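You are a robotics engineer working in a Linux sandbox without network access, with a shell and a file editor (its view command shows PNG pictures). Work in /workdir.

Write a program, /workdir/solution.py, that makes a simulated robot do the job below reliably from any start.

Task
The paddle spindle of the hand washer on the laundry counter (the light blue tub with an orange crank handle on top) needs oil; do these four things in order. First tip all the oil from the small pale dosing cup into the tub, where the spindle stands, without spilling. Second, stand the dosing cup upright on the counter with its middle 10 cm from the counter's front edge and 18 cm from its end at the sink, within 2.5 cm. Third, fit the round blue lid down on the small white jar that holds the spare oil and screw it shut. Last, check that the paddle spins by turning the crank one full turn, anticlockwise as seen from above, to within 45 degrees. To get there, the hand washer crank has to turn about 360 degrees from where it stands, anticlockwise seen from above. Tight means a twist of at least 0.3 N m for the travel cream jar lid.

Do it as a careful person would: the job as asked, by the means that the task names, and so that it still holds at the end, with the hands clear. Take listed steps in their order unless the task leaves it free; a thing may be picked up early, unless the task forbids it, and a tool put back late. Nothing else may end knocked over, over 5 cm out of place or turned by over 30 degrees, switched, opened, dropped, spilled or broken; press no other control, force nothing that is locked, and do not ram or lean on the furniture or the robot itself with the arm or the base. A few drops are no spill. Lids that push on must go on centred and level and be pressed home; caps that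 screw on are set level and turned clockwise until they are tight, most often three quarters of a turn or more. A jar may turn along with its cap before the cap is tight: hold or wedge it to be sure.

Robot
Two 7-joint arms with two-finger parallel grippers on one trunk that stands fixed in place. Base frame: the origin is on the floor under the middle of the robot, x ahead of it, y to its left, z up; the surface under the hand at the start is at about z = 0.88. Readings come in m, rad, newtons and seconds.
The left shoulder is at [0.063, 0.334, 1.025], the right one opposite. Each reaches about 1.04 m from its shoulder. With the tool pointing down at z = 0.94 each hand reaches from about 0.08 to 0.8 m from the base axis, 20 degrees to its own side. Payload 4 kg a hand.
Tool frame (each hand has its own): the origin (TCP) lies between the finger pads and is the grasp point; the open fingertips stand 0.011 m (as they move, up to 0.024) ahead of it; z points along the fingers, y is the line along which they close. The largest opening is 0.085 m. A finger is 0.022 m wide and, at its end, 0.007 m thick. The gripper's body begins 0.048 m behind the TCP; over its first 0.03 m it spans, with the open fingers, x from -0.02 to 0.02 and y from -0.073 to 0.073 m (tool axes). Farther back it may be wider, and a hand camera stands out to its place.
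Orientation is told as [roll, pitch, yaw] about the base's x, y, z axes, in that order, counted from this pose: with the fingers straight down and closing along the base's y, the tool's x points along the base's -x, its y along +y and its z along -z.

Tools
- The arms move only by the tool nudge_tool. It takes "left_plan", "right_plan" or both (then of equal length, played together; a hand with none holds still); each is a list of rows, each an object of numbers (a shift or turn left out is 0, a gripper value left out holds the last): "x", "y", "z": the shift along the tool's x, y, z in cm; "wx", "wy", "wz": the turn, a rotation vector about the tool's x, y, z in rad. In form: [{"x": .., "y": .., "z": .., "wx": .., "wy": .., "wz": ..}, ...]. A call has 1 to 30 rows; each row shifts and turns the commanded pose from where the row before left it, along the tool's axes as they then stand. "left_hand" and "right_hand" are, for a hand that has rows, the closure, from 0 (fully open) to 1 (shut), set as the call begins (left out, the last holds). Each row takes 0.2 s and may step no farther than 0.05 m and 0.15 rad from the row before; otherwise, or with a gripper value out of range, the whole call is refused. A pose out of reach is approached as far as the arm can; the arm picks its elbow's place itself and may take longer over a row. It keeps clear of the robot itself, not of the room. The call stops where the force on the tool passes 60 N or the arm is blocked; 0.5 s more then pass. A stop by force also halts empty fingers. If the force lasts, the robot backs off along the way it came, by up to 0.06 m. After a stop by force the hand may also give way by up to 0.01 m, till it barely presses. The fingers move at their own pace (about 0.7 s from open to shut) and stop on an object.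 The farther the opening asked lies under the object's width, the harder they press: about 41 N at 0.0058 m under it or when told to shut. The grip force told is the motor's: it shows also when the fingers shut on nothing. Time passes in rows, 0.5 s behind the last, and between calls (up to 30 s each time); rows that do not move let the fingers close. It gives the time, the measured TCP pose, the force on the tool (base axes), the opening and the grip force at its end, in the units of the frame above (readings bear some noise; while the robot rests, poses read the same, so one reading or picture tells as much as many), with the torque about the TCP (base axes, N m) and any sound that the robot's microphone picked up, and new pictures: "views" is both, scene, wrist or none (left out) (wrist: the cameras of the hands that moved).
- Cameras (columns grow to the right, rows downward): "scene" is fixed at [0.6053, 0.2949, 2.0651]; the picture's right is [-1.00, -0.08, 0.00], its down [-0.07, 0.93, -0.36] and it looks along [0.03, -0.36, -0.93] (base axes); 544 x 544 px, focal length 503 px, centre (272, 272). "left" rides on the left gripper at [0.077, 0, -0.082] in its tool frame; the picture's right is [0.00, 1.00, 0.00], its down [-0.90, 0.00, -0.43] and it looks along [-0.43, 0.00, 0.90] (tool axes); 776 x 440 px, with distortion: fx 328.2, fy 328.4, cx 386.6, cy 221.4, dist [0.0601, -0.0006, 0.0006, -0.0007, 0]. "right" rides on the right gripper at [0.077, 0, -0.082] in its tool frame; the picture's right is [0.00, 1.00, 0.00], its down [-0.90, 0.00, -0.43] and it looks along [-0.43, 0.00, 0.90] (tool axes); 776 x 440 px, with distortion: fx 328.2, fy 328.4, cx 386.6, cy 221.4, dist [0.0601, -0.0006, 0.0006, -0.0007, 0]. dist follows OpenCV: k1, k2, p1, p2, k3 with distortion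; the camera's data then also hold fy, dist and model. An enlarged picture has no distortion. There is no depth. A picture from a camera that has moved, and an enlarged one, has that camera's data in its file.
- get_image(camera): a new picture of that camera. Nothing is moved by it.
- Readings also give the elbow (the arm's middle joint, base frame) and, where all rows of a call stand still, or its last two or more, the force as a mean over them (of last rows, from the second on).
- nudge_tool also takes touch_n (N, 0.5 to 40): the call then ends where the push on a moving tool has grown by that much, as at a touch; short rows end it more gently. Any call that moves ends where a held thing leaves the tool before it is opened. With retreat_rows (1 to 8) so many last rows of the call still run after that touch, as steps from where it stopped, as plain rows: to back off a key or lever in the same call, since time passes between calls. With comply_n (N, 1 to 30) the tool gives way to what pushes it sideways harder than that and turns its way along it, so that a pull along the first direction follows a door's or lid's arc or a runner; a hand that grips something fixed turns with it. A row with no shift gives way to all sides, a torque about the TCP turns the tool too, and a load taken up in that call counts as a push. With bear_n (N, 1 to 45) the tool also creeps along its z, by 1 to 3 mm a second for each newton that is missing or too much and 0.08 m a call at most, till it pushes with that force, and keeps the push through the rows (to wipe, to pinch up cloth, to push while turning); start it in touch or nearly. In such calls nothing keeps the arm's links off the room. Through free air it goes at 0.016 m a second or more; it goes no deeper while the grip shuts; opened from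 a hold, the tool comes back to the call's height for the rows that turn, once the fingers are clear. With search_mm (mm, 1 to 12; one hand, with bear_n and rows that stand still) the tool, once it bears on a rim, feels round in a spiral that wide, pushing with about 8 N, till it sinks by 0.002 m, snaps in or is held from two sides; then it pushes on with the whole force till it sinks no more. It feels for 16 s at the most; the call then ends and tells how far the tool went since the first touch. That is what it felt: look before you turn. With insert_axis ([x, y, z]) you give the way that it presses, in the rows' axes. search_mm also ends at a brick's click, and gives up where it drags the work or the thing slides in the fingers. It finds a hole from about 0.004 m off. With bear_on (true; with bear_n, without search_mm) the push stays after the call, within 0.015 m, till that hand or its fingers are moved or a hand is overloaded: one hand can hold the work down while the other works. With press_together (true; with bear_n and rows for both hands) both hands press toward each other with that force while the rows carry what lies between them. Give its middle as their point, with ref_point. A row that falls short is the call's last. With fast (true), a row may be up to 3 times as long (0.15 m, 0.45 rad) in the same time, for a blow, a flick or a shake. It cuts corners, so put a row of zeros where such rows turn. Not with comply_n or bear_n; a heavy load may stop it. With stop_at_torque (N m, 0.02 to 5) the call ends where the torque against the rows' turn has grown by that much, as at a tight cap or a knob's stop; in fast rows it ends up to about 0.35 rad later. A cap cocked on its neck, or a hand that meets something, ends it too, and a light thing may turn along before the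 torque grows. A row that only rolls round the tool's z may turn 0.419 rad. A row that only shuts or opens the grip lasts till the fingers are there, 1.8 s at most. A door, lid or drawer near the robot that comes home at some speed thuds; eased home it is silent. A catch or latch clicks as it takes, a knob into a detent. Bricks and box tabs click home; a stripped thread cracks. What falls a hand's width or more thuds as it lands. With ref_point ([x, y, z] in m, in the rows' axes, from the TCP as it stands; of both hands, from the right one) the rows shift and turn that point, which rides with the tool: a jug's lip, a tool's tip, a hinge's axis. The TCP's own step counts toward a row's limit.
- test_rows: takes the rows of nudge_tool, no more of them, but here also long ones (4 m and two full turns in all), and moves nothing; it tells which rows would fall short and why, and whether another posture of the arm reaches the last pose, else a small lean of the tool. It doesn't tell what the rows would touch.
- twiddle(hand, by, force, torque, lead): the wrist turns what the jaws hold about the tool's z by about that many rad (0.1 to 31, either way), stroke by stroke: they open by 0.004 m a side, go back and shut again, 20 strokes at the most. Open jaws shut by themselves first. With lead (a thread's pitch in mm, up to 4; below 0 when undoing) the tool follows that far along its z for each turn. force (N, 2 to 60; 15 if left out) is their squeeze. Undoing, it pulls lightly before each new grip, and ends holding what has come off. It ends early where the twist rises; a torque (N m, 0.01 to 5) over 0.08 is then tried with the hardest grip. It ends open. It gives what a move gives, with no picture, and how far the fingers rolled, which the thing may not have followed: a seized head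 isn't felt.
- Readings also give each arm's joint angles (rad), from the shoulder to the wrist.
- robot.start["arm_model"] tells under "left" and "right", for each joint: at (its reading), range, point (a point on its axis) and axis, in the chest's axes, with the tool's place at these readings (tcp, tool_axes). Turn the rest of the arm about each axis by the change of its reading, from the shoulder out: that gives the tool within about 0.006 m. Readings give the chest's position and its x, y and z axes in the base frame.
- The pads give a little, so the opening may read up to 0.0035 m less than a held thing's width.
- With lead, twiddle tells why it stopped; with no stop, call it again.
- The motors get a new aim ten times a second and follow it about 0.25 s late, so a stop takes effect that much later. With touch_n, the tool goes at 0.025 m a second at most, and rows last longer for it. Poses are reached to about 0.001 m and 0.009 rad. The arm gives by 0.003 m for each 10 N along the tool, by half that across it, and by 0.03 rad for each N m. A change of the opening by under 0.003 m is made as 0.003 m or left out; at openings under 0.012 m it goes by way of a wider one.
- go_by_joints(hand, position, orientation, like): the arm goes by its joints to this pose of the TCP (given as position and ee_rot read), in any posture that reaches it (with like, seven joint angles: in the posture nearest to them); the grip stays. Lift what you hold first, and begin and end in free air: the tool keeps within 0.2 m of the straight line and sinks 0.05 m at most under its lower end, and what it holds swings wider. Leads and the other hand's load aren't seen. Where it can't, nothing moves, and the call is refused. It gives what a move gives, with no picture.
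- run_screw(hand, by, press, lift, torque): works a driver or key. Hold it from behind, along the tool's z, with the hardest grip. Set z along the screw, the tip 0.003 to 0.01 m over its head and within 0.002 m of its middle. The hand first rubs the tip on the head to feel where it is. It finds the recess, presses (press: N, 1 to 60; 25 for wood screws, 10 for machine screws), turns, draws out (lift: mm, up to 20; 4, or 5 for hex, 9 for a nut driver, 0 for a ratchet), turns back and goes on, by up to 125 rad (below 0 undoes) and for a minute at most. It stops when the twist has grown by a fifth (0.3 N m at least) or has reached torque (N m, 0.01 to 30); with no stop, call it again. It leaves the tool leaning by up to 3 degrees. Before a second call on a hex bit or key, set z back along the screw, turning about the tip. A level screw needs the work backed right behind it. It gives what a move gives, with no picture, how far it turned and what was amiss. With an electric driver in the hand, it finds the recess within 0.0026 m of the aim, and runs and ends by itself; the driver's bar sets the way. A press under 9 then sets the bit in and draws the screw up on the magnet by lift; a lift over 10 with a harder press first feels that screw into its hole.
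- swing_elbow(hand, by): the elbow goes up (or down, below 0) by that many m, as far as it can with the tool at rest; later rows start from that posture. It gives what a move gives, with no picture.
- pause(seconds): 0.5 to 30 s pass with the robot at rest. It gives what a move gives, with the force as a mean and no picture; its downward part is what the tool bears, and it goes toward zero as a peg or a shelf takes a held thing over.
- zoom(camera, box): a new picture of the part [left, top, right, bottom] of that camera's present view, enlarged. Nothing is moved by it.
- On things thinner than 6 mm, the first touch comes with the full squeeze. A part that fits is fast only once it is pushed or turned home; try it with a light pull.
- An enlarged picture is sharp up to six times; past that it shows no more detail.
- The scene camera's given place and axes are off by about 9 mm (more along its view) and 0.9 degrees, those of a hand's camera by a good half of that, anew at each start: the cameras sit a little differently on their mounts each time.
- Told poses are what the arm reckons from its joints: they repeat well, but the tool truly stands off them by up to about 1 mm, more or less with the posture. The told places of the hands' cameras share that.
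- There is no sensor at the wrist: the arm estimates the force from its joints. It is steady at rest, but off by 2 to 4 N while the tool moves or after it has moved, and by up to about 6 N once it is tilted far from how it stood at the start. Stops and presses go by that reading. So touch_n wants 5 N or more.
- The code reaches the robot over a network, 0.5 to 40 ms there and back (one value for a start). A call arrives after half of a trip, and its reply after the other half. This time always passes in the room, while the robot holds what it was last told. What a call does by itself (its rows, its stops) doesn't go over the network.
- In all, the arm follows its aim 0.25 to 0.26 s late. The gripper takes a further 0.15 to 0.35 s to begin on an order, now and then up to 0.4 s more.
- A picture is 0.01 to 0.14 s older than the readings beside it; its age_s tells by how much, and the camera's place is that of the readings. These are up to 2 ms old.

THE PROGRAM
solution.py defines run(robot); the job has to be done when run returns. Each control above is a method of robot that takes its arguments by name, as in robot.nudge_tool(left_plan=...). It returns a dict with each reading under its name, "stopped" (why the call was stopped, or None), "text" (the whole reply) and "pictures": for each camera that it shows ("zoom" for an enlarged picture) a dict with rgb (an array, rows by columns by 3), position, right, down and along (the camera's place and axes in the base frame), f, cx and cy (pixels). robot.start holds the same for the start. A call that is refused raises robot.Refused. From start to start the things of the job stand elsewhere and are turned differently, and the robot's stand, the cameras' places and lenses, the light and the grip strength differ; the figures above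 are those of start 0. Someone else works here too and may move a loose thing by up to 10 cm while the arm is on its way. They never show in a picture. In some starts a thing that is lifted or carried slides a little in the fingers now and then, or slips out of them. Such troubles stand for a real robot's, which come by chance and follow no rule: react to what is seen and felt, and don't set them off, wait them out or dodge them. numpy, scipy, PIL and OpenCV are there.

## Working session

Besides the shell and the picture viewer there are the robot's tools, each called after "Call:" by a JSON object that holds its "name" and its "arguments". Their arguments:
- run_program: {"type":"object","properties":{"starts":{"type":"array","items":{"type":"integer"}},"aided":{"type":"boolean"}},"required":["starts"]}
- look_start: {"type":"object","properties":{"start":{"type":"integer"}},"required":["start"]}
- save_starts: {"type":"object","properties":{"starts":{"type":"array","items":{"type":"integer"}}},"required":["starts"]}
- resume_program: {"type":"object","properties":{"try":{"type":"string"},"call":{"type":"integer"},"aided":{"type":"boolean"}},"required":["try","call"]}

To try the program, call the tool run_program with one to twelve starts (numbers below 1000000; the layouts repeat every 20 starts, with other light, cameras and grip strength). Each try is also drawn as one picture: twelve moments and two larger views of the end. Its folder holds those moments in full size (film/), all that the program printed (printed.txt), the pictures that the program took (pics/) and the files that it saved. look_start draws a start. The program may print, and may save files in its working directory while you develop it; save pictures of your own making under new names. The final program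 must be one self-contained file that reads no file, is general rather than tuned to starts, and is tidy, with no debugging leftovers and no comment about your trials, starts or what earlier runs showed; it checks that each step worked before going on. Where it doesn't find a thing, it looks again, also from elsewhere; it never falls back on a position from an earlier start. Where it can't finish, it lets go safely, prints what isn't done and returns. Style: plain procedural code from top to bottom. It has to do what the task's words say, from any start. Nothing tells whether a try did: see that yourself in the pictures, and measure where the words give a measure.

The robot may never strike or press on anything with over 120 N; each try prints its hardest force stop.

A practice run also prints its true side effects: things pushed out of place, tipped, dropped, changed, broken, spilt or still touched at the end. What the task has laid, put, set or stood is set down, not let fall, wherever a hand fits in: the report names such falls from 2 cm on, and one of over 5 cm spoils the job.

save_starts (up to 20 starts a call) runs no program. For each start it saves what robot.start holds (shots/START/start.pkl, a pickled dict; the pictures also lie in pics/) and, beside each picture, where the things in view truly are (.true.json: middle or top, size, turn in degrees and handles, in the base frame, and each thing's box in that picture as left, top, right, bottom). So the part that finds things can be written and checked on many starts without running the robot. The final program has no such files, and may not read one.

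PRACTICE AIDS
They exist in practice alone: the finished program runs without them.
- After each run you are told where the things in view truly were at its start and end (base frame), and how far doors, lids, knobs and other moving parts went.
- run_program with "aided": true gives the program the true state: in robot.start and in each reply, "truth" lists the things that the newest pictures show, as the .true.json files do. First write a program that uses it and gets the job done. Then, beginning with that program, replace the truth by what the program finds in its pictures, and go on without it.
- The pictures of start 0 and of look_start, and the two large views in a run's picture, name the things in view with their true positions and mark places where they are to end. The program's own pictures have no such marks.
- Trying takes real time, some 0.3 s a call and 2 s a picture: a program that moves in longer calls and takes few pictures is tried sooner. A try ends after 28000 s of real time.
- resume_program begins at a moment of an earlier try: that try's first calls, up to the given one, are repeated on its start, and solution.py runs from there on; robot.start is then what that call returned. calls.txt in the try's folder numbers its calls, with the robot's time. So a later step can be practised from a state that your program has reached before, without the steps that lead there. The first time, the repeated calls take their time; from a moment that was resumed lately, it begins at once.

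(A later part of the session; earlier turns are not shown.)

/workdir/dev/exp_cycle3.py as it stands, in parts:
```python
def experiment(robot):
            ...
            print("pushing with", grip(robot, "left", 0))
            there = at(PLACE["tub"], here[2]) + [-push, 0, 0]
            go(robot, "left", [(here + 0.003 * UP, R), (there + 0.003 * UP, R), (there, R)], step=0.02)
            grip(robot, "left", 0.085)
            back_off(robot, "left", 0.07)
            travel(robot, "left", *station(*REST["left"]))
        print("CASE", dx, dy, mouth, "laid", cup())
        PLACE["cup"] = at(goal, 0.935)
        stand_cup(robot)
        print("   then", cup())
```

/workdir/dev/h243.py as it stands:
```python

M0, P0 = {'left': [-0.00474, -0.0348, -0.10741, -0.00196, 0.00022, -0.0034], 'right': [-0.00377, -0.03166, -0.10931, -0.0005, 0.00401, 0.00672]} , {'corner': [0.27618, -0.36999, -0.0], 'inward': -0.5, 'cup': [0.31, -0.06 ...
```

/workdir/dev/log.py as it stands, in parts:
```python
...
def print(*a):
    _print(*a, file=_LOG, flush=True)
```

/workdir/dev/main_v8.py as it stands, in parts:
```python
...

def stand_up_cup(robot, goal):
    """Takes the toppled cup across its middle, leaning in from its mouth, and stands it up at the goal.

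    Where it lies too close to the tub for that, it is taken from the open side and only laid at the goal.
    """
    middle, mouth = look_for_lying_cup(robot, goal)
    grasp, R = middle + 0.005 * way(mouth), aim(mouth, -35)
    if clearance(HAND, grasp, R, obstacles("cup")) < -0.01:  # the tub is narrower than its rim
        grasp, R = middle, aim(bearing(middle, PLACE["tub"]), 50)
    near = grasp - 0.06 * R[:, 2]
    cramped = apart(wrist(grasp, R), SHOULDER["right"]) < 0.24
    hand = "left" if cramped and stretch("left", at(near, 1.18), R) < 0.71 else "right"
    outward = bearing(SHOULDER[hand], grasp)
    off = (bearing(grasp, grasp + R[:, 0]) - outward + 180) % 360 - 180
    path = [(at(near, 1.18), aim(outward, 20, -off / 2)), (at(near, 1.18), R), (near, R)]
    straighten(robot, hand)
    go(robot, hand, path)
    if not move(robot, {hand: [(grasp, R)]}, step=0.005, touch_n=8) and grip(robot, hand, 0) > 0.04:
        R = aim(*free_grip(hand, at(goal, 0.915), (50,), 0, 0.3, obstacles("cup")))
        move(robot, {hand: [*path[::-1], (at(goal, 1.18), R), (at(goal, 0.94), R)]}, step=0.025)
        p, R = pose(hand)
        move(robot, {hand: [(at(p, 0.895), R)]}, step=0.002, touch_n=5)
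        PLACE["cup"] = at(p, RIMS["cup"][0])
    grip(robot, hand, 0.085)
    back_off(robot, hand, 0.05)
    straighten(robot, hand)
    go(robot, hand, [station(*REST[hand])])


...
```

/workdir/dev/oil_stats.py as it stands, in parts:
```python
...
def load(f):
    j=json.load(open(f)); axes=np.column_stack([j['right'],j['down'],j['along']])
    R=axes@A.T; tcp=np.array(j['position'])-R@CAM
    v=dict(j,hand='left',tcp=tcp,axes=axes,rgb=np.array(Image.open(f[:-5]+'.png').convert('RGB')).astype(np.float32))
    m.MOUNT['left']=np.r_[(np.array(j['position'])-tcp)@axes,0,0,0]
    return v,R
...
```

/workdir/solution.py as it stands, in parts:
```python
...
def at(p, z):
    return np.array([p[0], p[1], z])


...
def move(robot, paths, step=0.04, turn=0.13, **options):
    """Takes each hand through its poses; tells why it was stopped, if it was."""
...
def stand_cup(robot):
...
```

```bash
cd /workdir; ls runs/099_start243; cut -c1-170 runs/099_start243/log.txt | grep -v "^  > free_grip" | awk '{print}' | cut -c1-150 | tail -95
```

```text
calls.jsonl
calls.txt
film
film.png
log.txt
pics
printed.txt
solution.py
truth.jsonl
19 take:688 l t151.7 [0.3765, -0.1683, 1.0003] q [0.4,0.5,-0.4,1.9,-1.5,0.5,2.2] F [-2.0, 0.0, 2.0] M [0.4, -0.16, 0.3] w 0.0853 0.1 {hand: left, by: 
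19 take:688 r t151.7 [0.4505, -0.4991, 1.25] q [-0.8,0.2,0.2,1.4,-0.9,1.7,1.7] F [0.1, -1.4, -0.7] M [0.06, 0.17, 0.03] w 0.0853 0.1 {hand: left, by: 
20 washer_moved:641 r t153.2 [0.4501, -0.5002, 1.2499] q [-0.8,0.2,0.2,1.4,-0.9,1.7,1.7] F [-0.3, -1.5, -1.2] M [0.06, 0.04, 0.1] w 0.0853 0.1 {right:
  > find_ring tub [ 0.6415 -0.2305  1.04  ] ERR [-1.5 -1.5] 0.1s
21 take:689 l t154.0 [0.3766, -0.1682, 1.0003] q [0.4,0.5,-0.4,1.9,-1.5,0.5,2.2] F [-2.0, 0.0, 2.0] M [0.41, -0.16, 0.31] w 0.0853 0.0 {left: 1, views
  > find_ring cup None  0.1s
22 search:609 l t157.8 [0.3809, -0.1405, 1.1809] q [1.2,0.5,0.5,0.9,-0.3,1.6,0.2] F [-0.4, -0.5, 1.5] M [0.22, -0.13, 0.06] w 0.0853 0.1 {left: 14} 
23 search:610 l t158.5 [0.381, -0.1405, 1.1812] q [1.2,0.5,0.5,0.9,-0.3,1.6,0.2] F [0.0, -0.3, 1.0] M [0.16, -0.08, 0.05] w 0.0853 0.1 {left: 1, views
  > find_ring cup None  0.5s
24 search:609 l t161.1 [0.5194, -0.0393, 1.1788] q [0.9,0.5,0.6,0.8,-0.4,1.6,0.2] F [-1.4, 0.5, -0.3] M [-0.02, -0.33, 0.09] w 0.0853 0.1 {left: 8} 
25 search:610 l t161.8 [0.519, -0.0395, 1.179] q [0.9,0.5,0.6,0.8,-0.4,1.6,0.2] F [-1.4, 0.4, -0.3] M [-0.03, -0.35, 0.09] w 0.0853 0.0 {left: 1, view
  > find_ring cup None  0.7s
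26 search:609 l t164.7 [0.3603, 0.0992, 1.1797] q [1.2,-0.1,0.5,1.5,0.0,1.4,-0.0] F [1.0, 0.1, 0.7] M [-0.03, -0.02, 0.03] w 0.0853 0.2 {left: 8} 
27 search:610 l t165.4 [0.3606, 0.0992, 1.1797] q [1.2,-0.1,0.5,1.5,0.0,1.4,-0.0] F [0.4, 0.8, 0.7] M [-0.1, -0.11, 0.03] w 0.0853 0.0 {left: 1, views
  > find_ring cup None  0.8s
28 search:609 l t168.3 [0.5196, 0.2212, 1.1795] q [0.9,0.2,0.9,1.3,-0.2,1.5,0.2] F [-0.1, 0.0, -0.5] M [-0.02, -0.25, -0.07] w 0.0853 0.1 {left: 8} 
29 search:610 l t169.0 [0.5193, 0.221, 1.1795] q [0.9,0.2,0.9,1.3,-0.2,1.5,0.2] F [0.0, -0.1, -0.6] M [-0.03, -0.24, -0.07] w 0.0853 0.0 {left: 1, vie
  > find_ring cup None  0.9s
30 search:609 l t172.0 [0.3592, 0.3389, 1.1801] q [1.0,-0.3,0.6,1.7,0.3,1.5,-0.4] F [0.4, -0.1, 0.1] M [-0.02, 0.07, 0.17] w 0.0853 0.1 {left: 8} 
31 search:610 l t172.8 [0.3595, 0.3386, 1.1802] q [1.0,-0.3,0.6,1.7,0.3,1.5,-0.4] F [0.3, -0.1, 0.0] M [-0.01, 0.05, 0.16] w 0.0853 0.0 {left: 1, view
  > find_ring cup None  0.8s
32 stand_up_cup:820 l t177.0 [0.5007, 0.4204, 1.1604] q [0.4,0.5,1.1,1.1,-0.4,1.8,-0.4] F [0.0, -0.2, 1.6] M [0.08, -0.05, 0.02] w 0.0853 0.1 {left: 1
33 straighten:293 r t180.3 [0.5796, -0.2797, 1.2812] q [0.1,0.2,0.0,1.0,-0.0,1.4,0.0] F [0.3, -1.0, -3.3] M [0.06, -0.03, 0.08] w 0.0853 0.1 {right: 1
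34 straighten:296 l t181.1 [0.5005, 0.4203, 1.1605] q [0.4,0.5,1.1,1.1,-0.4,1.8,-0.4] F [0.4, 0.1, 0.5] M [0.18, -0.01, 0.05] w 0.0853 0.1 {hand: righ
34 straighten:296 r t181.1 [0.5803, -0.2802, 1.2802] q [0.1,0.2,0.0,1.0,-0.0,1.4,0.0] F [-0.2, -1.3, -2.2] M [0.09, -0.06, 0.15] w 0.0853 0.1 {hand: r
35 stand_up_cup:820 r t184.5 [0.378, -0.0605, 1.1495] q [0.4,-0.1,-0.3,1.7,-0.0,1.1,0.0] F [-0.1, -0.4, -1.0] M [0.14, 0.13, -0.13] w 0.0853 0.0 {righ
36 stand_up_cup:820 r t185.2 [0.3784, -0.0607, 1.1493] q [0.4,-0.1,-0.3,1.7,-0.0,1.1,0.0] F [0.0, -0.3, -1.1] M [0.13, 0.13, -0.12] w 0.0853 0.1 {righ
37 stand_up_cup:820 r t187.3 [0.378, -0.191, 1.1495] q [0.2,-0.2,-0.2,1.8,0.1,1.1,-0.3] F [-0.3, 0.0, -1.2] M [-0.05, 0.0, -0.01] w 0.0853 0.1 {right:
38 stand_up_cup:820 r t188.1 [0.3781, -0.1907, 1.1495] q [0.2,-0.2,-0.2,1.8,0.1,1.1,-0.3] F [-0.4, 0.2, -1.2] M [-0.07, 0.0, -0.02] w 0.0853 0.0 {righ
39 stand_up_cup:820 r t190.2 [0.3777, -0.2514, 1.1506] q [0.1,-0.2,-0.4,1.8,0.3,1.2,-0.8] F [-0.1, -0.6, -0.7] M [-0.12, 0.09, -0.1] w 0.0853 0.0 {rig
40 stand_up_cup:820 r t191.0 [0.3777, -0.2511, 1.1506] q [0.1,-0.2,-0.4,1.8,0.3,1.2,-0.8] F [0.0, -0.5, -0.8] M [-0.13, 0.1, -0.1] w 0.0853 0.0 {right
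41 stand_up_cup:820 r t195.2 [0.4505, -0.4994, 1.2504] q [-0.5,0.2,0.6,1.4,-1.0,1.8,1.7] F [0.5, -1.7, -0.9] M [0.46, 0.23, 0.12] w 0.0853 0.0 {right:
42 straighten:293 r t207.5 [0.58, -0.2793, 1.28] q [0.4,0.2,0.4,1.1,-0.1,1.4,0.1] F [-0.1, -2.5, -0.9] M [0.31, 0.05, 0.2] w 0.0853 0.0 {right: 14} 
43 straighten:296 l t209.6 [0.5005, 0.4203, 1.1605] q [0.4,0.5,1.1,1.1,-0.4,1.8,-0.4] F [-0.4, 0.2, 1.4] M [0.13, -0.07, 0.05] w 0.0853 0.1 {hand: rig
43 straighten:296 r t209.6 [0.58, -0.2801, 1.2804] q [0.1,0.2,-0.0,1.0,-0.0,1.4,0.0] F [1.1, -0.2, -2.0] M [-0.08, 0.15, -0.07] w 0.0853 0.1 {hand: ri
44 stand_up_cup:831 r t214.5 [0.4764, -0.3544, 0.9532] q [-0.3,0.5,0.2,1.6,-0.6,1.4,-0.7] F [-0.2, 0.2, -0.5] M [0.0, 0.24, 0.05] w 0.0853 0.0 {right:
45 stand_up_cup:832 r t217.4 [0.4726, -0.3201, 0.9065] q [-0.2,0.6,0.2,1.8,-0.7,1.2,-0.7] F [-0.8, -2.8, 3.2] M [0.21, 0.12, -0.09] w 0.0855 0.5 {righ
46 stand_up_cup:832 r t219.2 [0.4721, -0.3201, 0.9056] q [-0.2,0.6,0.2,1.8,-0.7,1.2,-0.7] F [0.5, -0.8, 0.6] M [0.18, 0.21, -0.16] w 0.0536 30.6 {righ
   MOVED scouring sponge [0.396, -0.318, 0.897] -> [0.409, -0.313, 0.91] None
47 stand_up_cup:834 r t225.8 [0.377, -0.1893, 1.1799] q [0.4,0.0,-0.8,1.8,0.9,1.6,-1.9] F [1.3, -2.7, -2.8] M [-0.01, 0.01, -0.08] w 0.0536 30.9 {righ
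   MOVED dosing cup [0.472, -0.313, 0.905] -> [0.377, -0.189, 1.173] 1
   MOVED scouring sponge [0.409, -0.313, 0.91] -> [0.386, -0.313, 0.896] None
48 stand_up_cup:834 r t228.3 [0.3772, -0.1899, 0.9389] q [0.6,0.5,-0.7,2.3,1.2,1.3,-2.7] F [-0.5, -2.1, -0.7] M [-0.17, -0.09, 0.33] w 0.0536 30.8 {ri
   MOVED dosing cup [0.377, -0.189, 1.173] -> [0.377, -0.189, 0.932] 1
49 stand_up_cup:836 r t232.0 [0.3777, -0.1891, 0.9149] q [0.6,0.6,-0.7,2.3,1.2,1.3,-2.8] F [1.2, -1.3, -1.1] M [-0.31, 0.17, 0.18] w 0.0536 31.5 {righ
   MOVED dosing cup [0.377, -0.189, 0.932] -> [0.378, -0.189, 0.908] 1
50 stand_up_cup:838 r t233.1 [0.3777, -0.1892, 0.9149] q [0.6,0.6,-0.7,2.3,1.2,1.3,-2.8] F [1.4, -1.8, -1.8] M [-0.26, 0.2, 0.2] w 0.0853 0.0 {right: 
51 stand_up_cup:839 r t234.2 [0.3459, -0.1674, 0.947] q [0.7,0.5,-0.7,2.2,1.1,1.4,-2.8] F [2.2, -1.3, -2.1] M [-0.16, 0.21, -0.14] w 0.0853 0.1 {right
52 straighten:293 r t238.2 [0.58, -0.2804, 1.2801] q [-0.4,0.2,-0.7,1.0,0.2,1.4,-0.1] F [-0.3, 0.0, -3.0] M [-0.03, -0.15, -0.14] w 0.0853 0.0 {right:
53 straighten:296 l t240.6 [0.5006, 0.4203, 1.1605] q [0.4,0.5,1.1,1.1,-0.4,1.8,-0.4] F [0.4, 0.2, 0.3] M [0.07, -0.01, 0.01] w 0.0853 0.0 {hand: righ
53 straighten:296 r t240.6 [0.5803, -0.2799, 1.2803] q [0.0,0.2,-0.1,1.0,0.0,1.4,0.0] F [0.7, -0.4, -1.6] M [0.21, 0.07, -0.18] w 0.0853 0.0 {hand: ri
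54 stand_up_cup:841 r t243.7 [0.4511, -0.5003, 1.2498] q [-0.9,0.2,0.1,1.4,-0.9,1.7,1.6] F [-0.1, -2.7, -0.2] M [0.26, 0.17, 0.12] w 0.0853 0.0 {right
55 straighten:293 l t247.0 [0.5802, 0.0996, 1.2396] q [0.8,0.4,0.8,0.9,-0.4,1.5,0.2] F [-0.5, 0.7, 0.4] M [0.06, -0.12, 0.07] w 0.0853 0.1 {left: 14} 
56 straighten:296 l t249.6 [0.58, 0.0999, 1.2396] q [0.5,0.3,0.1,0.9,-0.1,1.5,0.0] F [-1.0, 0.4, 0.5] M [-0.05, -0.23, 0.13] w 0.0853 0.0 {hand: left,
56 straighten:296 r t249.6 [0.4513, -0.4992, 1.2498] q [-0.9,0.2,0.1,1.4,-0.9,1.7,1.6] F [-0.6, -2.3, -2.5] M [0.42, -0.03, 0.12] w 0.0853 0.0 {hand: 
57 take:683 l t250.3 [0.5799, 0.1, 1.2396] q [0.5,0.3,0.1,0.9,-0.1,1.5,0.0] F [-0.9, 0.4, 0.4] M [-0.05, -0.21, 0.12] w 0.0853 0.0 {left: 1, left_hand
58 take:687 l t253.7 [0.3773, -0.1664, 1.0] q [-0.0,0.7,-1.0,1.9,-0.8,0.2,1.7] F [-1.2, 1.2, 1.5] M [0.39, -0.11, 0.15] w 0.0853 0.0 {left: 14} 
59 take:688 l t256.2 [0.3766, -0.1671, 1.0] q [0.5,0.5,-0.3,1.9,-1.5,0.6,2.1] F [-1.5, 0.3, 1.3] M [0.34, -0.22, 0.25] w 0.0853 0.1 {hand: left, by: 0
59 take:688 r t256.2 [0.4512, -0.4992, 1.2499] q [-0.9,0.2,0.1,1.4,-0.9,1.7,1.6] F [-0.1, -1.0, -2.2] M [0.45, -0.01, -0.16] w 0.0853 0.1 {hand: left,
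60 washer_moved:641 r t257.7 [0.4508, -0.5002, 1.2498] q [-0.9,0.2,0.1,1.4,-0.9,1.7,1.6] F [0.2, -1.4, -1.3] M [0.32, 0.06, -0.02] w 0.0853 0.1 {right
  > find_ring tub [ 0.6415 -0.2305  1.04  ] ERR [-1.5 -1.5] 0.1s
61 take:689 l t258.5 [0.3767, -0.167, 0.9999] q [0.5,0.5,-0.3,1.9,-1.5,0.6,2.1] F [-1.5, 0.3, 1.3] M [0.34, -0.21, 0.25] w 0.0853 0.1 {left: 1, views:
  > find_ring cup [ 0.3782 -0.1879  0.935 ] ERR [0.2 1.1] 0.1s
  > fit_ring cup [ 0.3782 -0.188   0.935 ] r 0.0279 fit 0.91 ERR [0.2 1. ] 0.0s
62 take:692 l t259.6 [0.3781, -0.1872, 0.9646] q [0.5,0.6,-0.3,1.9,-1.6,0.5,2.3] F [-1.4, 0.7, 2.2] M [0.34, -0.07, 0.34] w 0.0853 0.1 {left: 2} 
63 take:693 l t260.4 [0.3782, -0.1869, 0.9647] q [0.5,0.6,-0.3,1.9,-1.6,0.5,2.3] F [-1.1, 0.7, 2.5] M [0.37, -0.06, 0.3] w 0.0853 0.1 {left: 1, left_h
64 take:694 l t263.1 [0.3782, -0.1888, 0.9104] q [0.5,0.7,-0.3,2.0,-1.8,0.5,2.6] F [-1.1, -0.6, 3.2] M [0.58, -0.15, 0.26] w 0.0853 0.0 {left: 11, tou
65 take:695 l t263.8 [0.3785, -0.1887, 0.9106] q [0.5,0.7,-0.3,2.0,-1.8,0.5,2.6] F [-1.0, -0.6, 3.2] M [0.58, -0.15, 0.26] w 0.0853 0.1 {left: 1, view
  > find_ring cup [ 0.3782 -0.188   0.935 ] ERR [0.2 1. ] 0.0s
  > fit_ring cup [ 0.3788 -0.1875  0.935 ] r 0.0277 fit 0.53 ERR [0.8 1.5] 0.0s
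66 take:696 l t265.7 [0.3785, -0.1888, 0.9108] q [0.5,0.7,-0.3,2.0,-1.8,0.5,2.6] F [-1.1, -0.6, 3.1] M [0.55, -0.16, 0.27] w 0.0533 30.6 {left: 1, lef
67 set_down:710 l t268.6 [0.3778, -0.1902, 0.9296] q [0.5,0.6,-0.3,2.0,-1.8,0.5,2.5] F [-1.5, 0.2, 1.6] M [0.46, -0.1, 0.17] w 0.0533 30.8 {left: 11} 
   MOVED dosing cup [0.378, -0.188, 0.908] -> [0.378, -0.19, 0.927] 0
68 set_down:711 l t271.7 [0.3773, -0.1909, 0.9104] q [0.5,0.7,-0.3,2.0,-1.9,0.6,2.6] F [-0.9, 0.9, 3.0] M [0.5, -0.07, 0.08] w 0.0533 30.7 {left: 18, 
   MOVED dosing cup [0.378, -0.19, 0.927] -> [0.377, -0.191, 0.908] 0
69 set_down:713 l t272.8 [0.3773, -0.1909, 0.9104] q [0.5,0.7,-0.3,2.0,-1.9,0.6,2.6] F [-1.0, 0.6, 2.4] M [0.48, -0.08, 0.09] w 0.0848 0.1 {left: 1, l
70 set_down:715 l t274.5 [0.3781, -0.1683, 1.0004] q [0.5,0.5,-0.3,1.9,-1.5,0.6,2.1] F [-1.3, 0.1, 1.7] M [0.46, -0.16, 0.23] w 0.0848 0.0 {left: 6} 
71 stand_cup:851 l t275.2 [0.3781, -0.1684, 1.0004] q [0.5,0.5,-0.3,1.9,-1.5,0.6,2.1] F [-1.8, 0.9, 1.1] M [0.36, -0.21, 0.32] w 0.0848 0.0 {left: 1, 
  > find_ring cup [ 0.3777 -0.1899  0.935 ] ERR [0.7 1.1] 0.1s
  > fit_ring cup [ 0.3777 -0.19    0.935 ] r 0.0279 fit 0.92 ERR [0.7 1. ] 0.0s
74 straighten:293 r t278.8 [0.58, -0.28, 1.2806] q [0.0,0.2,-0.1,1.0,0.0,1.4,-0.0] F [-0.4, -2.8, -0.2] M [0.5, 0.08, 0.1] w 0.0853 0.0 {right: 14} 
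75 straighten:296 l t279.8 [0.378, -0.1684, 1.0003] q [0.5,0.5,-0.3,1.9,-1.5,0.6,2.1] F [-1.6, 1.0, 1.0] M [0.32, -0.21, 0.31] w 0.0848 0.1 {hand: rig
75 straighten:296 r t279.8 [0.58, -0.2804, 1.2806] q [0.1,0.2,-0.0,1.0,-0.0,1.4,0.0] F [-0.1, -3.2, -1.0] M [0.42, 0.05, 0.14] w 0.0853 0.0 {hand: rig
76 experiment:1122 r t283.8 [0.3848, -0.1915, 1.0193] q [0.5,0.2,-0.7,2.2,1.1,1.2,-2.4] F [5.2, -4.9, -1.4] M [-0.04, 0.33, 0.06] w 0.0855 0.3 {right:
Traceback (most recent call last):
  File "solution.py", line 1096, in run
    try: (experiment if "experiment" in globals() else _run)(robot)
         ~~~~~~~~~~~~~~~~~~~~~~~~~~~~~~~~~~~~~~~~~~~~~~~~~~~^^^^^^^
  File "solution.py", line 1122, in experiment
    go(robot, "right", [(at(here, 1.2), R), (at(here, 0.915), R)], step=0.03)
    ~~^^^^^^^^^^^^^^^^^^^^^^^^^^^^^^^^^^^^^^^^^^^^^^^^^^^^^^^^^^^^^^^^^^^^^^^
  File "solution.py", line 237, in go
    raise Stuck(f"the {hand} arm was stopped: {NOW['stopped']}")
<run_path>.Stuck: the right arm was stopped: stopped in row 17 (left hand): the arm was blocked (hand on the other arm); the commanded pose is now the
```

```bash
cd /workdir; (cat dev/main_v8.py dev/wrap.py dev/h243.py; echo; echo 'CASES = [(0.01,0.0,80,0.16)]'; cat dev/exp_cycle3.py) > solution.py; python -c "import solution"
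```

```text
(no output)
```

Call:
{"name": "resume_program", "arguments": {"try": "086_start243", "call": 41, "aided": true}}

```text
start 243: the program ran to its end; ended at 445 s after 133 calls; force stops 0; side effects: dose cup tipped; picture: runs/100_start243/film.png
truly, at the start (base frame, m): dosing cup middle [0.309, -0.059, 0.908], turned 78.0 degrees; hand washer middle [0.635, -0.228, 0.98], turned 83.0 degrees; laundry counter top [0.428, 0.38, 0.88], turned -90.0 degrees; travel cream jar middle [0.352, 0.262, 0.903], turned -123.0 degrees; hand washer crank middle [0.662, -0.231, 1.028], turned to -0.0 degrees (shut 0.0, open 360.0); blue sock middle [0.428, 0.085, 0.883], its own corners [[0.478, 0.161, 0.883], [0.419, 0.184, 0.883], [0.35, 0.018, 0.883], [0.406, -0.029, 0.883]], 100% lying open; scouring sponge middle [0.4, -0.32, 0.896]; travel cream jar lid middle [0.58, 0.06, 0.886], turned 90.0 degrees
truly, at the end (base frame, m): hand washer middle [0.635, -0.228, 0.98], turned 83.0 degrees; laundry counter top [0.428, 0.38, 0.88], turned -90.0 degrees; travel cream jar middle [0.352, 0.262, 0.903], turned -123.0 degrees; hand washer crank middle [0.662, -0.231, 1.028], turned to 0.0 degrees (shut 0.0, open 360.0); red sock middle [0.536, 0.304, 0.883], its own corners [[0.557, 0.392, 0.883], [0.494, 0.394, 0.883], [0.486, 0.214, 0.883], [0.555, 0.189, 0.883]], 100% lying open; green flannel middle [0.437, 0.553, 0.883], its own corners [[0.575, 0.411, 0.886], [0.581, 0.67, 0.888], [0.317, 0.684, 0.883], [0.309, 0.424, 0.883]], 100% lying open; canvas shoe middle [0.7, 0.48, 0.943], turned 98.0 degrees; tap spout middle [0.754, -0.7, 1.13], turned to 0.0 degrees (shut 0.0, open 60.0); laundry soap bar middle [0.66, 0.17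, 0.893], turned 90.0 degrees; scouring sponge middle [0.4, -0.32, 0.896]; blue sock middle [0.428, 0.085, 0.883], its own corners [[0.478, 0.161, 0.883], [0.419, 0.184, 0.883], [0.35, 0.018, 0.883], [0.406, -0.029, 0.883]], 100% lying open
truly, parts that move: hand washer crank turns from 0 (shut) to 360 (open) degrees: -0 at the start, -0 to -0 on the way, 0 at the end; tap spout turns from 0 (shut) to 60 (open) degrees: 0 at the start, 0 to 0 on the way, 0 at the end
pushing with 0.0549
CASE 0.01 0.0 80 laid ([0.48, -0.224, 0.905], 86, -172.0)
CRASH <run_path>.Stuck: the cup isn't to be seen
```

```bash
cd /workdir; cp dev/main_v7.py solution.py; d=$(ls -d runs/* | tail -1); echo $d; grep -E "stand_up_cup|MOVED|Trace|Stuck" $d/log.txt | cut -c1-200 | tail -60
```

```text
runs/100_start243
46 stand_up_cup:820 r t212.9 [0.3784, -0.0609, 1.1502] q [0.4,-0.1,-0.3,1.7,-0.0,1.1,0.0] F [1.2, -0.9, -2.3] M [0.2, 0.08, 0.13] w 0.0853 0.0 {right: 1, views: wrist} 
47 stand_up_cup:820 r t215.1 [0.3768, -0.1909, 1.15] q [0.2,-0.2,-0.2,1.8,0.1,1.1,-0.3] F [0.4, -0.8, 0.1] M [-0.02, 0.24, 0.12] w 0.0853 0.1 {right: 8} 
48 stand_up_cup:820 r t215.8 [0.377, -0.1905, 1.1499] q [0.2,-0.2,-0.2,1.8,0.1,1.1,-0.3] F [0.4, -0.7, 0.0] M [-0.02, 0.23, 0.13] w 0.0853 0.2 {right: 1, views: wrist} 
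49 stand_up_cup:820 r t218.0 [0.3775, -0.2512, 1.1504] q [0.1,-0.2,-0.4,1.8,0.3,1.3,-0.8] F [0.2, 0.5, -1.8] M [-0.24, -0.06, -0.09] w 0.0853 0.1 {right: 8} 
50 stand_up_cup:820 r t218.7 [0.3775, -0.2511, 1.1503] q [0.1,-0.2,-0.4,1.8,0.3,1.3,-0.8] F [0.4, 0.5, -1.9] M [-0.23, -0.04, -0.09] w 0.0853 0.1 {right: 1, views: wrist} 
51 stand_up_cup:820 r t222.8 [0.4493, -0.5, 1.2492] q [-0.5,0.2,0.6,1.4,-1.0,1.8,1.7] F [0.6, -2.1, -0.8] M [0.22, 0.11, 0.11] w 0.0853 0.1 {right: 16} 
54 stand_up_cup:831 l t244.6 [0.4316, -0.2218, 0.9444] q [1.6,0.8,0.5,1.4,0.7,0.8,-1.7] F [-0.4, 0.6, 0.1] M [0.0, -0.13, 0.11] w 0.0853 0.1 {left: 21} 
55 stand_up_cup:832 l t247.8 [0.4786, -0.2233, 0.903] q [1.5,0.9,0.5,1.4,0.7,0.7,-1.7] F [-2.2, -0.2, 0.9] M [-0.05, -0.24, 0.27] w 0.0853 0.0 {left: 13, touch_n: 8} 
56 stand_up_cup:832 l t249.6 [0.4786, -0.2239, 0.9053] q [1.5,0.9,0.5,1.4,0.7,0.7,-1.7] F [-0.6, -0.4, 3.0] M [-0.1, -0.31, 0.1] w 0.0549 23.4 {left: 1, left_hand: 1.0} 
57 stand_up_cup:834 l t256.2 [0.3778, -0.1901, 1.1307] q [0.2,0.4,-0.8,1.6,-0.5,0.6,1.0] F [-1.3, -0.2, 1.4] M [0.38, -0.26, 0.31] w 0.0543 22.4 {left: 30} 
   MOVED dosing cup [0.48, -0.22, 0.907] -> [0.383, -0.191, 1.131] 88
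58 stand_up_cup:834 l t258.4 [0.3768, -0.1901, 0.9387] q [0.1,0.8,-0.9,1.9,-0.4,0.1,1.3] F [-1.8, 0.0, 1.8] M [0.41, -0.27, 0.23] w 0.0541 21.2 {left: 8} 
   MOVED dosing cup [0.383, -0.191, 1.131] -> [0.382, -0.191, 0.94] 88
59 stand_up_cup:836 l t262.8 [0.3773, -0.1909, 0.9058] q [0.2,0.9,-0.9,1.9,-0.4,-0.0,1.3] F [-0.4, 0.1, 4.5] M [0.54, -0.15, 0.15] w 0.0541 21.2 {left: 22, touch_n: 5} stopped in row 19 (left hand): t
   MOVED dosing cup [0.382, -0.191, 0.94] -> [0.383, -0.192, 0.907] 88
60 stand_up_cup:838 l t264.2 [0.3773, -0.1909, 0.9057] q [0.2,0.9,-0.9,1.9,-0.4,-0.0,1.3] F [-0.4, 0.2, 3.7] M [0.54, -0.11, 0.15] w 0.0848 0.1 {left: 1, left_hand: 0.0} 
   MOVED dosing cup [0.383, -0.192, 0.907] -> [0.403, -0.193, 0.905] 84
61 stand_up_cup:839 l t265.3 [0.3766, -0.152, 0.9381] q [0.0,0.8,-1.0,2.0,-0.4,0.1,1.3] F [-1.0, -0.4, 1.2] M [0.47, -0.13, 0.04] w 0.0853 0.1 {left: 3} 
   MOVED dosing cup [0.403, -0.193, 0.905] -> [0.406, -0.173, 0.91] 69
   MOVED dosing cup [0.406, -0.173, 0.91] -> [0.423, -0.161, 0.905] 85
64 stand_up_cup:841 l t273.1 [0.5002, 0.4202, 1.16] q [0.0,0.3,0.4,1.1,-0.1,1.7,-0.6] F [-0.5, -1.0, 0.8] M [0.22, -0.05, 0.23] w 0.0853 0.1 {left: 12} 
82 stand_up_cup:820 l t308.6 [0.4995, 0.4207, 1.1599] q [0.4,0.5,1.2,1.1,-0.4,1.8,-0.4] F [-0.8, -0.6, 1.0] M [0.15, -0.32, 0.03] w 0.0853 0.0 {left: 14} 
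85 stand_up_cup:820 r t317.0 [0.3778, -0.0597, 1.1494] q [0.4,-0.1,-0.3,1.7,-0.0,1.1,0.0] F [1.8, -1.7, -0.1] M [0.32, 0.47, 0.14] w 0.0853 0.1 {right: 14} 
86 stand_up_cup:820 r t317.7 [0.3783, -0.0599, 1.1496] q [0.4,-0.1,-0.3,1.7,-0.0,1.1,0.0] F [1.6, -1.5, -0.3] M [0.3, 0.45, 0.12] w 0.0853 0.1 {right: 1, views: wrist} 
87 stand_up_cup:820 r t319.9 [0.3777, -0.191, 1.1508] q [0.3,-0.2,-0.2,1.8,0.1,1.1,-0.3] F [0.7, -0.1, -1.9] M [0.06, 0.2, 0.02] w 0.0853 0.1 {right: 8} 
88 stand_up_cup:820 r t320.6 [0.3778, -0.1907, 1.1508] q [0.3,-0.2,-0.2,1.8,0.1,1.1,-0.3] F [0.4, -0.1, -1.8] M [0.05, 0.18, 0.03] w 0.0853 0.1 {right: 1, views: wrist} 
89 stand_up_cup:820 r t322.8 [0.378, -0.251, 1.1499] q [0.1,-0.2,-0.3,1.8,0.3,1.3,-0.8] F [1.2, -0.3, -2.6] M [-0.13, 0.07, 0.03] w 0.0853 0.0 {right: 8} 
90 stand_up_cup:820 r t323.5 [0.378, -0.2509, 1.1498] q [0.1,-0.2,-0.3,1.8,0.3,1.3,-0.8] F [0.9, -0.4, -2.8] M [-0.11, 0.03, 0.04] w 0.0853 0.0 {right: 1, views: wrist} 
91 stand_up_cup:820 r t327.7 [0.4491, -0.5006, 1.2505] q [-0.5,0.2,0.7,1.4,-1.0,1.8,1.7] F [-0.8, -0.9, -1.6] M [0.14, 0.22, 0.0] w 0.0853 0.1 {right: 16} 
94 stand_up_cup:831 r t347.6 [0.4519, -0.1363, 1.179] q [0.6,0.5,0.2,0.8,0.0,2.0,0.2] F [-0.1, -0.2, -0.1] M [-0.24, 0.01, 0.18] w 0.0853 0.1 {right: 20} right hand out of reach, approached as far as 
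95 stand_up_cup:831 r t349.3 [0.4518, -0.137, 0.9544] q [0.6,0.8,0.1,1.1,0.0,1.9,0.2] F [2.0, -0.5, -0.7] M [-0.22, 0.23, -0.15] w 0.0853 0.0 {right: 6} 
96 stand_up_cup:832 r t352.2 [0.4254, -0.1572, 0.9045] q [0.6,0.8,0.1,1.3,0.0,1.7,0.2] F [0.6, -0.7, -0.1] M [-0.15, 0.12, -0.01] w 0.0853 0.0 {right: 12, touch_n: 8} 
97 stand_up_cup:832 r t354.1 [0.4255, -0.1572, 0.9046] q [0.6,0.8,0.1,1.3,0.0,1.7,0.2] F [0.8, -0.7, -0.2] M [-0.16, 0.15, -0.02] w 0.0536 30.0 {right: 1, right_hand: 1.0} 
98 stand_up_cup:834 r t356.1 [0.4513, -0.1368, 1.0344] q [0.6,0.8,0.2,0.9,0.0,2.1,0.3] F [1.5, -0.5, -1.4] M [-0.26, 0.2, 0.0] w 0.0536 30.3 {right: 30} right hand out of reach, approached as far as t
   MOVED dosing cup [0.423, -0.161, 0.906] -> [0.448, -0.14, 1.035] 84
99 stand_up_cup:834 r t358.8 [0.2697, -0.2914, 1.0052] q [0.6,0.2,0.2,1.9,0.2,1.5,0.2] F [2.8, 1.3, -0.5] M [-0.43, 0.52, -0.03] w 0.0536 30.4 {right: 11} 
   MOVED dosing cup [0.448, -0.14, 1.035] -> [0.267, -0.295, 1.006] 81
100 stand_up_cup:836 r t365.3 [0.2688, -0.2926, 0.9462] q [0.6,0.3,0.2,2.0,0.2,1.3,0.1] F [1.4, 0.3, 0.5] M [-0.42, 0.17, 0.03] w 0.0536 30.1 {right: 30, touch_n: 5} 
   MOVED dosing cup [0.267, -0.295, 1.006] -> [0.266, -0.296, 0.947] 81
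101 stand_up_cup:836 r t370.6 [0.2684, -0.2934, 0.9034] q [0.6,0.4,0.2,2.1,0.1,1.2,0.1] F [1.2, 0.0, 1.5] M [-0.17, 0.05, -0.1] w 0.0536 29.5 {right: 26, touch_n: 5} stopped in row 24 (right hand): th
   MOVED dosing cup [0.266, -0.296, 0.947] -> [0.265, -0.297, 0.904] 81
102 stand_up_cup:838 r t371.9 [0.2684, -0.2934, 0.9034] q [0.6,0.4,0.2,2.1,0.1,1.2,0.1] F [1.3, -0.1, 0.9] M [-0.17, 0.05, -0.11] w 0.0853 0.2 {right: 1, right_hand: 0.0} heard: thud, thud
   MOVED dosing cup [0.265, -0.297, 0.904] -> [0.01, -0.542, 0.08] 31
103 stand_up_cup:839 r t373.0 [0.2863, -0.2733, 0.9458] q [0.7,0.4,0.2,2.0,0.1,1.4,0.1] F [1.5, -0.4, -1.3] M [-0.35, 0.31, 0.08] w 0.0853 0.0 {right: 3} 
   MOVED dosing cup [0.01, -0.542, 0.08] -> [-0.184, -0.691, 0.025] 85
106 stand_up_cup:841 r t380.9 [0.4498, -0.4999, 1.2497] q [-0.8,0.2,0.2,1.4,-0.9,1.7,1.7] F [1.0, -1.4, -0.5] M [0.14, 0.39, 0.16] w 0.0853 0.1 {right: 7} 
124 stand_up_cup:820 l t426.4 [0.5, 0.4208, 1.1601] q [0.5,0.5,1.2,1.1,-0.5,1.8,-0.3] F [-1.1, -0.9, 0.5] M [0.28, -0.19, 0.08] w 0.0853 0.0 {left: 14} 
127 stand_up_cup:820 r t433.9 [0.3764, -0.0606, 1.1504] q [0.4,-0.1,-0.3,1.7,-0.0,1.1,0.0] F [0.4, -1.4, -0.8] M [0.21, 0.11, 0.08] w 0.0853 0.0 {right: 14} 
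128 stand_up_cup:820 r t434.6 [0.3768, -0.0608, 1.1504] q [0.4,-0.1,-0.3,1.7,-0.0,1.1,0.0] F [0.6, -1.1, -0.8] M [0.16, 0.12, 0.08] w 0.0853 0.0 {right: 1, views: wrist} 
129 stand_up_cup:820 r t436.9 [0.3778, -0.1907, 1.1501] q [0.2,-0.2,-0.2,1.8,0.1,1.1,-0.3] F [-1.2, -1.3, -0.9] M [0.05, -0.05, -0.04] w 0.0853 0.1 {right: 8} 
130 stand_up_cup:820 r t437.7 [0.3779, -0.1904, 1.1499] q [0.2,-0.2,-0.2,1.8,0.1,1.1,-0.3] F [-0.9, -1.3, -1.0] M [0.06, -0.03, -0.03] w 0.0853 0.1 {right: 1, views: wrist} 
131 stand_up_cup:820 r t439.8 [0.3774, -0.2508, 1.1502] q [0.1,-0.2,-0.4,1.8,0.3,1.3,-0.8] F [1.3, -1.5, -1.1] M [0.06, 0.18, -0.05] w 0.0853 0.1 {right: 8} 
132 stand_up_cup:820 r t440.6 [0.3774, -0.2507, 1.1501] q [0.1,-0.2,-0.4,1.8,0.3,1.3,-0.8] F [1.4, -1.8, -0.9] M [0.1, 0.22, -0.04] w 0.0853 0.0 {right: 1, views: wrist} 
133 stand_up_cup:820 r t444.6 [0.45, -0.5001, 1.2513] q [-0.5,0.2,0.6,1.4,-1.0,1.8,1.7] F [0.2, -1.4, -0.7] M [-0.03, 0.26, 0.05] w 0.0853 0.0 {right: 16} 
Traceback (most recent call last):
Traceback (most recent call last):
  File "solution.py", line 820, in stand_up_cup
    raise Stuck("the cup isn't to be seen")
<run_path>.Stuck: the cup isn't to be seen
```

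```bash
cd /workdir; grep -E "^(94|95|98|99|100) " runs/100_start243/log.txt | cut -c1-420; python - <<'E'
import pickle
s=pickle.load(open(sorted(__import__('glob').glob('shots/*/start.pkl'))[0],'rb'))
m=s['arm_model']['right']
print(m if not isinstance(m,dict) else {k:(v if k!='joints' else [j['range'] for j in v]) for k,v in m.items()})
E
echo; grep -l "out of reach" runs/0[5-9]*/calls.txt 2>/dev/null | head; head -5 runs/086_start243/calls.txt | cut -c1-300; grep -h "out of reach" runs/*/log.txt | grep -v "stand_up_cup\|experiment" | awk '{print $2}' | sed 's/:.*//' | sort | uniq -c
```

```text
94 stand_up_cup:831 r t347.6 [0.4519, -0.1363, 1.179] q [0.6,0.5,0.2,0.8,0.0,2.0,0.2] F [-0.1, -0.2, -0.1] M [-0.24, 0.01, 0.18] w 0.0853 0.1 {right: 20} right hand out of reach, approached as far as the arm can: row 12 (row 12: joint 6 at its end (1 is at the shoulder); short by 0.001 m and 0.122 rad)
95 stand_up_cup:831 r t349.3 [0.4518, -0.137, 0.9544] q [0.6,0.8,0.1,1.1,0.0,1.9,0.2] F [2.0, -0.5, -0.7] M [-0.22, 0.23, -0.15] w 0.0853 0.0 {right: 6} 
98 stand_up_cup:834 r t356.1 [0.4513, -0.1368, 1.0344] q [0.6,0.8,0.2,0.9,0.0,2.1,0.3] F [1.5, -0.5, -1.4] M [-0.26, 0.2, 0.0] w 0.0536 30.3 {right: 30} right hand out of reach, approached as far as the arm can: row 7 (row 7: joint 6 at its end (1 is at the shoulder); short by 0.01 m and 0.0 rad)
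99 stand_up_cup:834 r t358.8 [0.2697, -0.2914, 1.0052] q [0.6,0.2,0.2,1.9,0.2,1.5,0.2] F [2.8, 1.3, -0.5] M [-0.43, 0.52, -0.03] w 0.0536 30.4 {right: 11} 
100 stand_up_cup:836 r t365.3 [0.2688, -0.2926, 0.9462] q [0.6,0.3,0.2,2.0,0.2,1.3,0.1] F [1.4, 0.3, 0.5] M [-0.42, 0.17, 0.03] w 0.0536 30.1 {right: 30, touch_n: 5} 
{'at': [0.71227, -0.02304, 0.24906, 1.21946, 0.00628, 1.94517, 2.6803], 'range': [[-3.05433, 3.05433], [-2.19911, 2.19911], [-3.05433, 3.05433], [0.03491, 2.53073], [-3.05433, 3.05433], [-2.04204, 2.04204], [-3.05433, 3.05433]], 'point': [[0.06, -0.33, -0.1284], [0.0635, -0.3341, 0.0], [0.064, -0.3421, 0.2103], [0.0575, -0.3395, 0.4207], [0.2285, -0.2475, 0.4968], [0.3167, -0.2034, 0.5355], [0.3165, -0.2033, 0.368]], 'axis': [[0.0, 0.0, 1.0], [-0.6536, 0.7569, 0.0], [0.0174, 0.015, -0.9997], [-0.4469, 0.8946, 0.0057], [-0.8338, -0.4143, -0.365], [-0.4449, 0.8956, -0.0002], [0.0005, 0.0005, 1.0]], 'slides': [False, False, False, False, False, False, False], 'tcp': [0.3165, -0.2034, 0.226], 'tool_axes': [[-1.0, 0.0002, 0.0005], [0.0002, 1.0, -0.0005], [-0.0005, -0.0005, -1.0]]}

1 3.2 s nudge_tool
2 3.9 s nudge_tool
3 6.7 s nudge_tool
4 7.5 s nudge_tool
5 9.1 s nudge_tool
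      1 at
      2 away
      4 err
      4 let_go
      1 near
      2 pick_off_cloth
     30 pick_up
     69 pour_oil
      3 start_lid
    184 take
      4 take_off_cloth
     10 tip_cup
```

```bash
cd /workdir; python - <<'E'
s=open('dev/main_v8.py').read()
old='''        move(robot, {hand: [*path[::-1], (at(goal, 1.18), R), (at(goal, 0.94), R)]}, step=0.025)
'''
new='''        for stage in (*path[::-1], (at(goal, 1.18), R), (at(goal, 0.94), R)):  # the wrist may end one short
            if move(robot, {hand: [stage]}, step=0.025):
                break
'''
assert s.count(old)==1
open('dev/main_v8.py','w').write(s.replace(old,new))
e=open('dev/exp_cycle3.py').read().replace("        stand_cup(robot)\n","        stand_up_cup(robot, goal)\n")
open('dev/exp_cycle4.py','w').write(e)
E
(cat dev/main_v8.py dev/wrap.py dev/h243.py; echo; echo 'CASES = [(0.045,0.03,38,0),(0.0,0.0,150,0)]'; cat dev/exp_cycle4.py) > solution.py; python -c "import solution"
```

```text
(no output)
```

Call:
{"name": "resume_program", "arguments": {"try": "086_start243", "call": 41, "aided": true}}

```text
start 243: the program ran to its end; ended at 341 s after 86 calls; force stops 0; side effects: none; picture: runs/101_start243/film.png
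truly, at the start (base frame, m): dosing cup middle [0.309, -0.059, 0.908], turned 78.0 degrees; hand washer middle [0.635, -0.228, 0.98], turned 83.0 degrees; laundry counter top [0.428, 0.38, 0.88], turned -90.0 degrees; travel cream jar middle [0.352, 0.262, 0.903], turned -123.0 degrees; hand washer crank middle [0.662, -0.231, 1.028], turned to -0.0 degrees (shut 0.0, open 360.0); blue sock middle [0.428, 0.085, 0.883], its own corners [[0.478, 0.161, 0.883], [0.419, 0.184, 0.883], [0.35, 0.018, 0.883], [0.406, -0.029, 0.883]], 100% lying open; scouring sponge middle [0.4, -0.32, 0.896]; travel cream jar lid middle [0.58, 0.06, 0.886], turned 90.0 degrees
truly, at the end (base frame, m): dosing cup middle [0.377, -0.19, 0.908], turned 102.0 degrees; hand washer middle [0.637, -0.23, 0.98], turned 83.0 degrees; laundry counter top [0.428, 0.38, 0.88], turned -90.0 degrees; travel cream jar middle [0.352, 0.262, 0.903], turned -123.0 degrees; hand washer crank middle [0.663, -0.233, 1.028], turned to 0.0 degrees (shut 0.0, open 360.0); red sock middle [0.536, 0.304, 0.883], its own corners [[0.557, 0.392, 0.883], [0.494, 0.394, 0.883], [0.486, 0.214, 0.883], [0.555, 0.189, 0.883]], 100% lying open; green flannel middle [0.437, 0.553, 0.883], its own corners [[0.575, 0.411, 0.886], [0.581, 0.67, 0.888], [0.317, 0.684, 0.883], [0.309, 0.424, 0.883]], 100% lying open; canvas shoe middle [0.7, 0.48, 0.943], turned 98.0 degrees; tap spout middle [0.754, -0.7, 1.13], turned to 0.0 degrees (shut 0.0, open 60.0); laundry soap bar middle [0.66, 0.17, 0.893], turned 90.0 degrees; scouring sponge middle [0.4, -0.32, 0.896]; blue sock middle [0.428, 0.085, 0.883], its own corners [[0.478, 0.161, 0.883], [0.419, 0.184, 0.883], [0.35, 0.018, 0.883], [0.406, -0.029, 0.883]], 100%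 lying open
truly, parts that move: hand washer crank turns from 0 (shut) to 360 (open) degrees: -0 at the start, -0 to -0 on the way, 0 at the end; tap spout turns from 0 (shut) to 60 (open) degrees: 0 at the start, 0 to 0 on the way, 0 at the end
CASE 0.045 0.03 38 laid ([0.419, -0.169, 0.905], 85, 132.0)
   then ([0.375, -0.19, 0.908], 0, 100.0)
CASE 0.0 0.0 150 laid ([0.385, -0.191, 0.905], 85, -115.0)
   then ([0.377, -0.19, 0.908], 0, 102.0)
```

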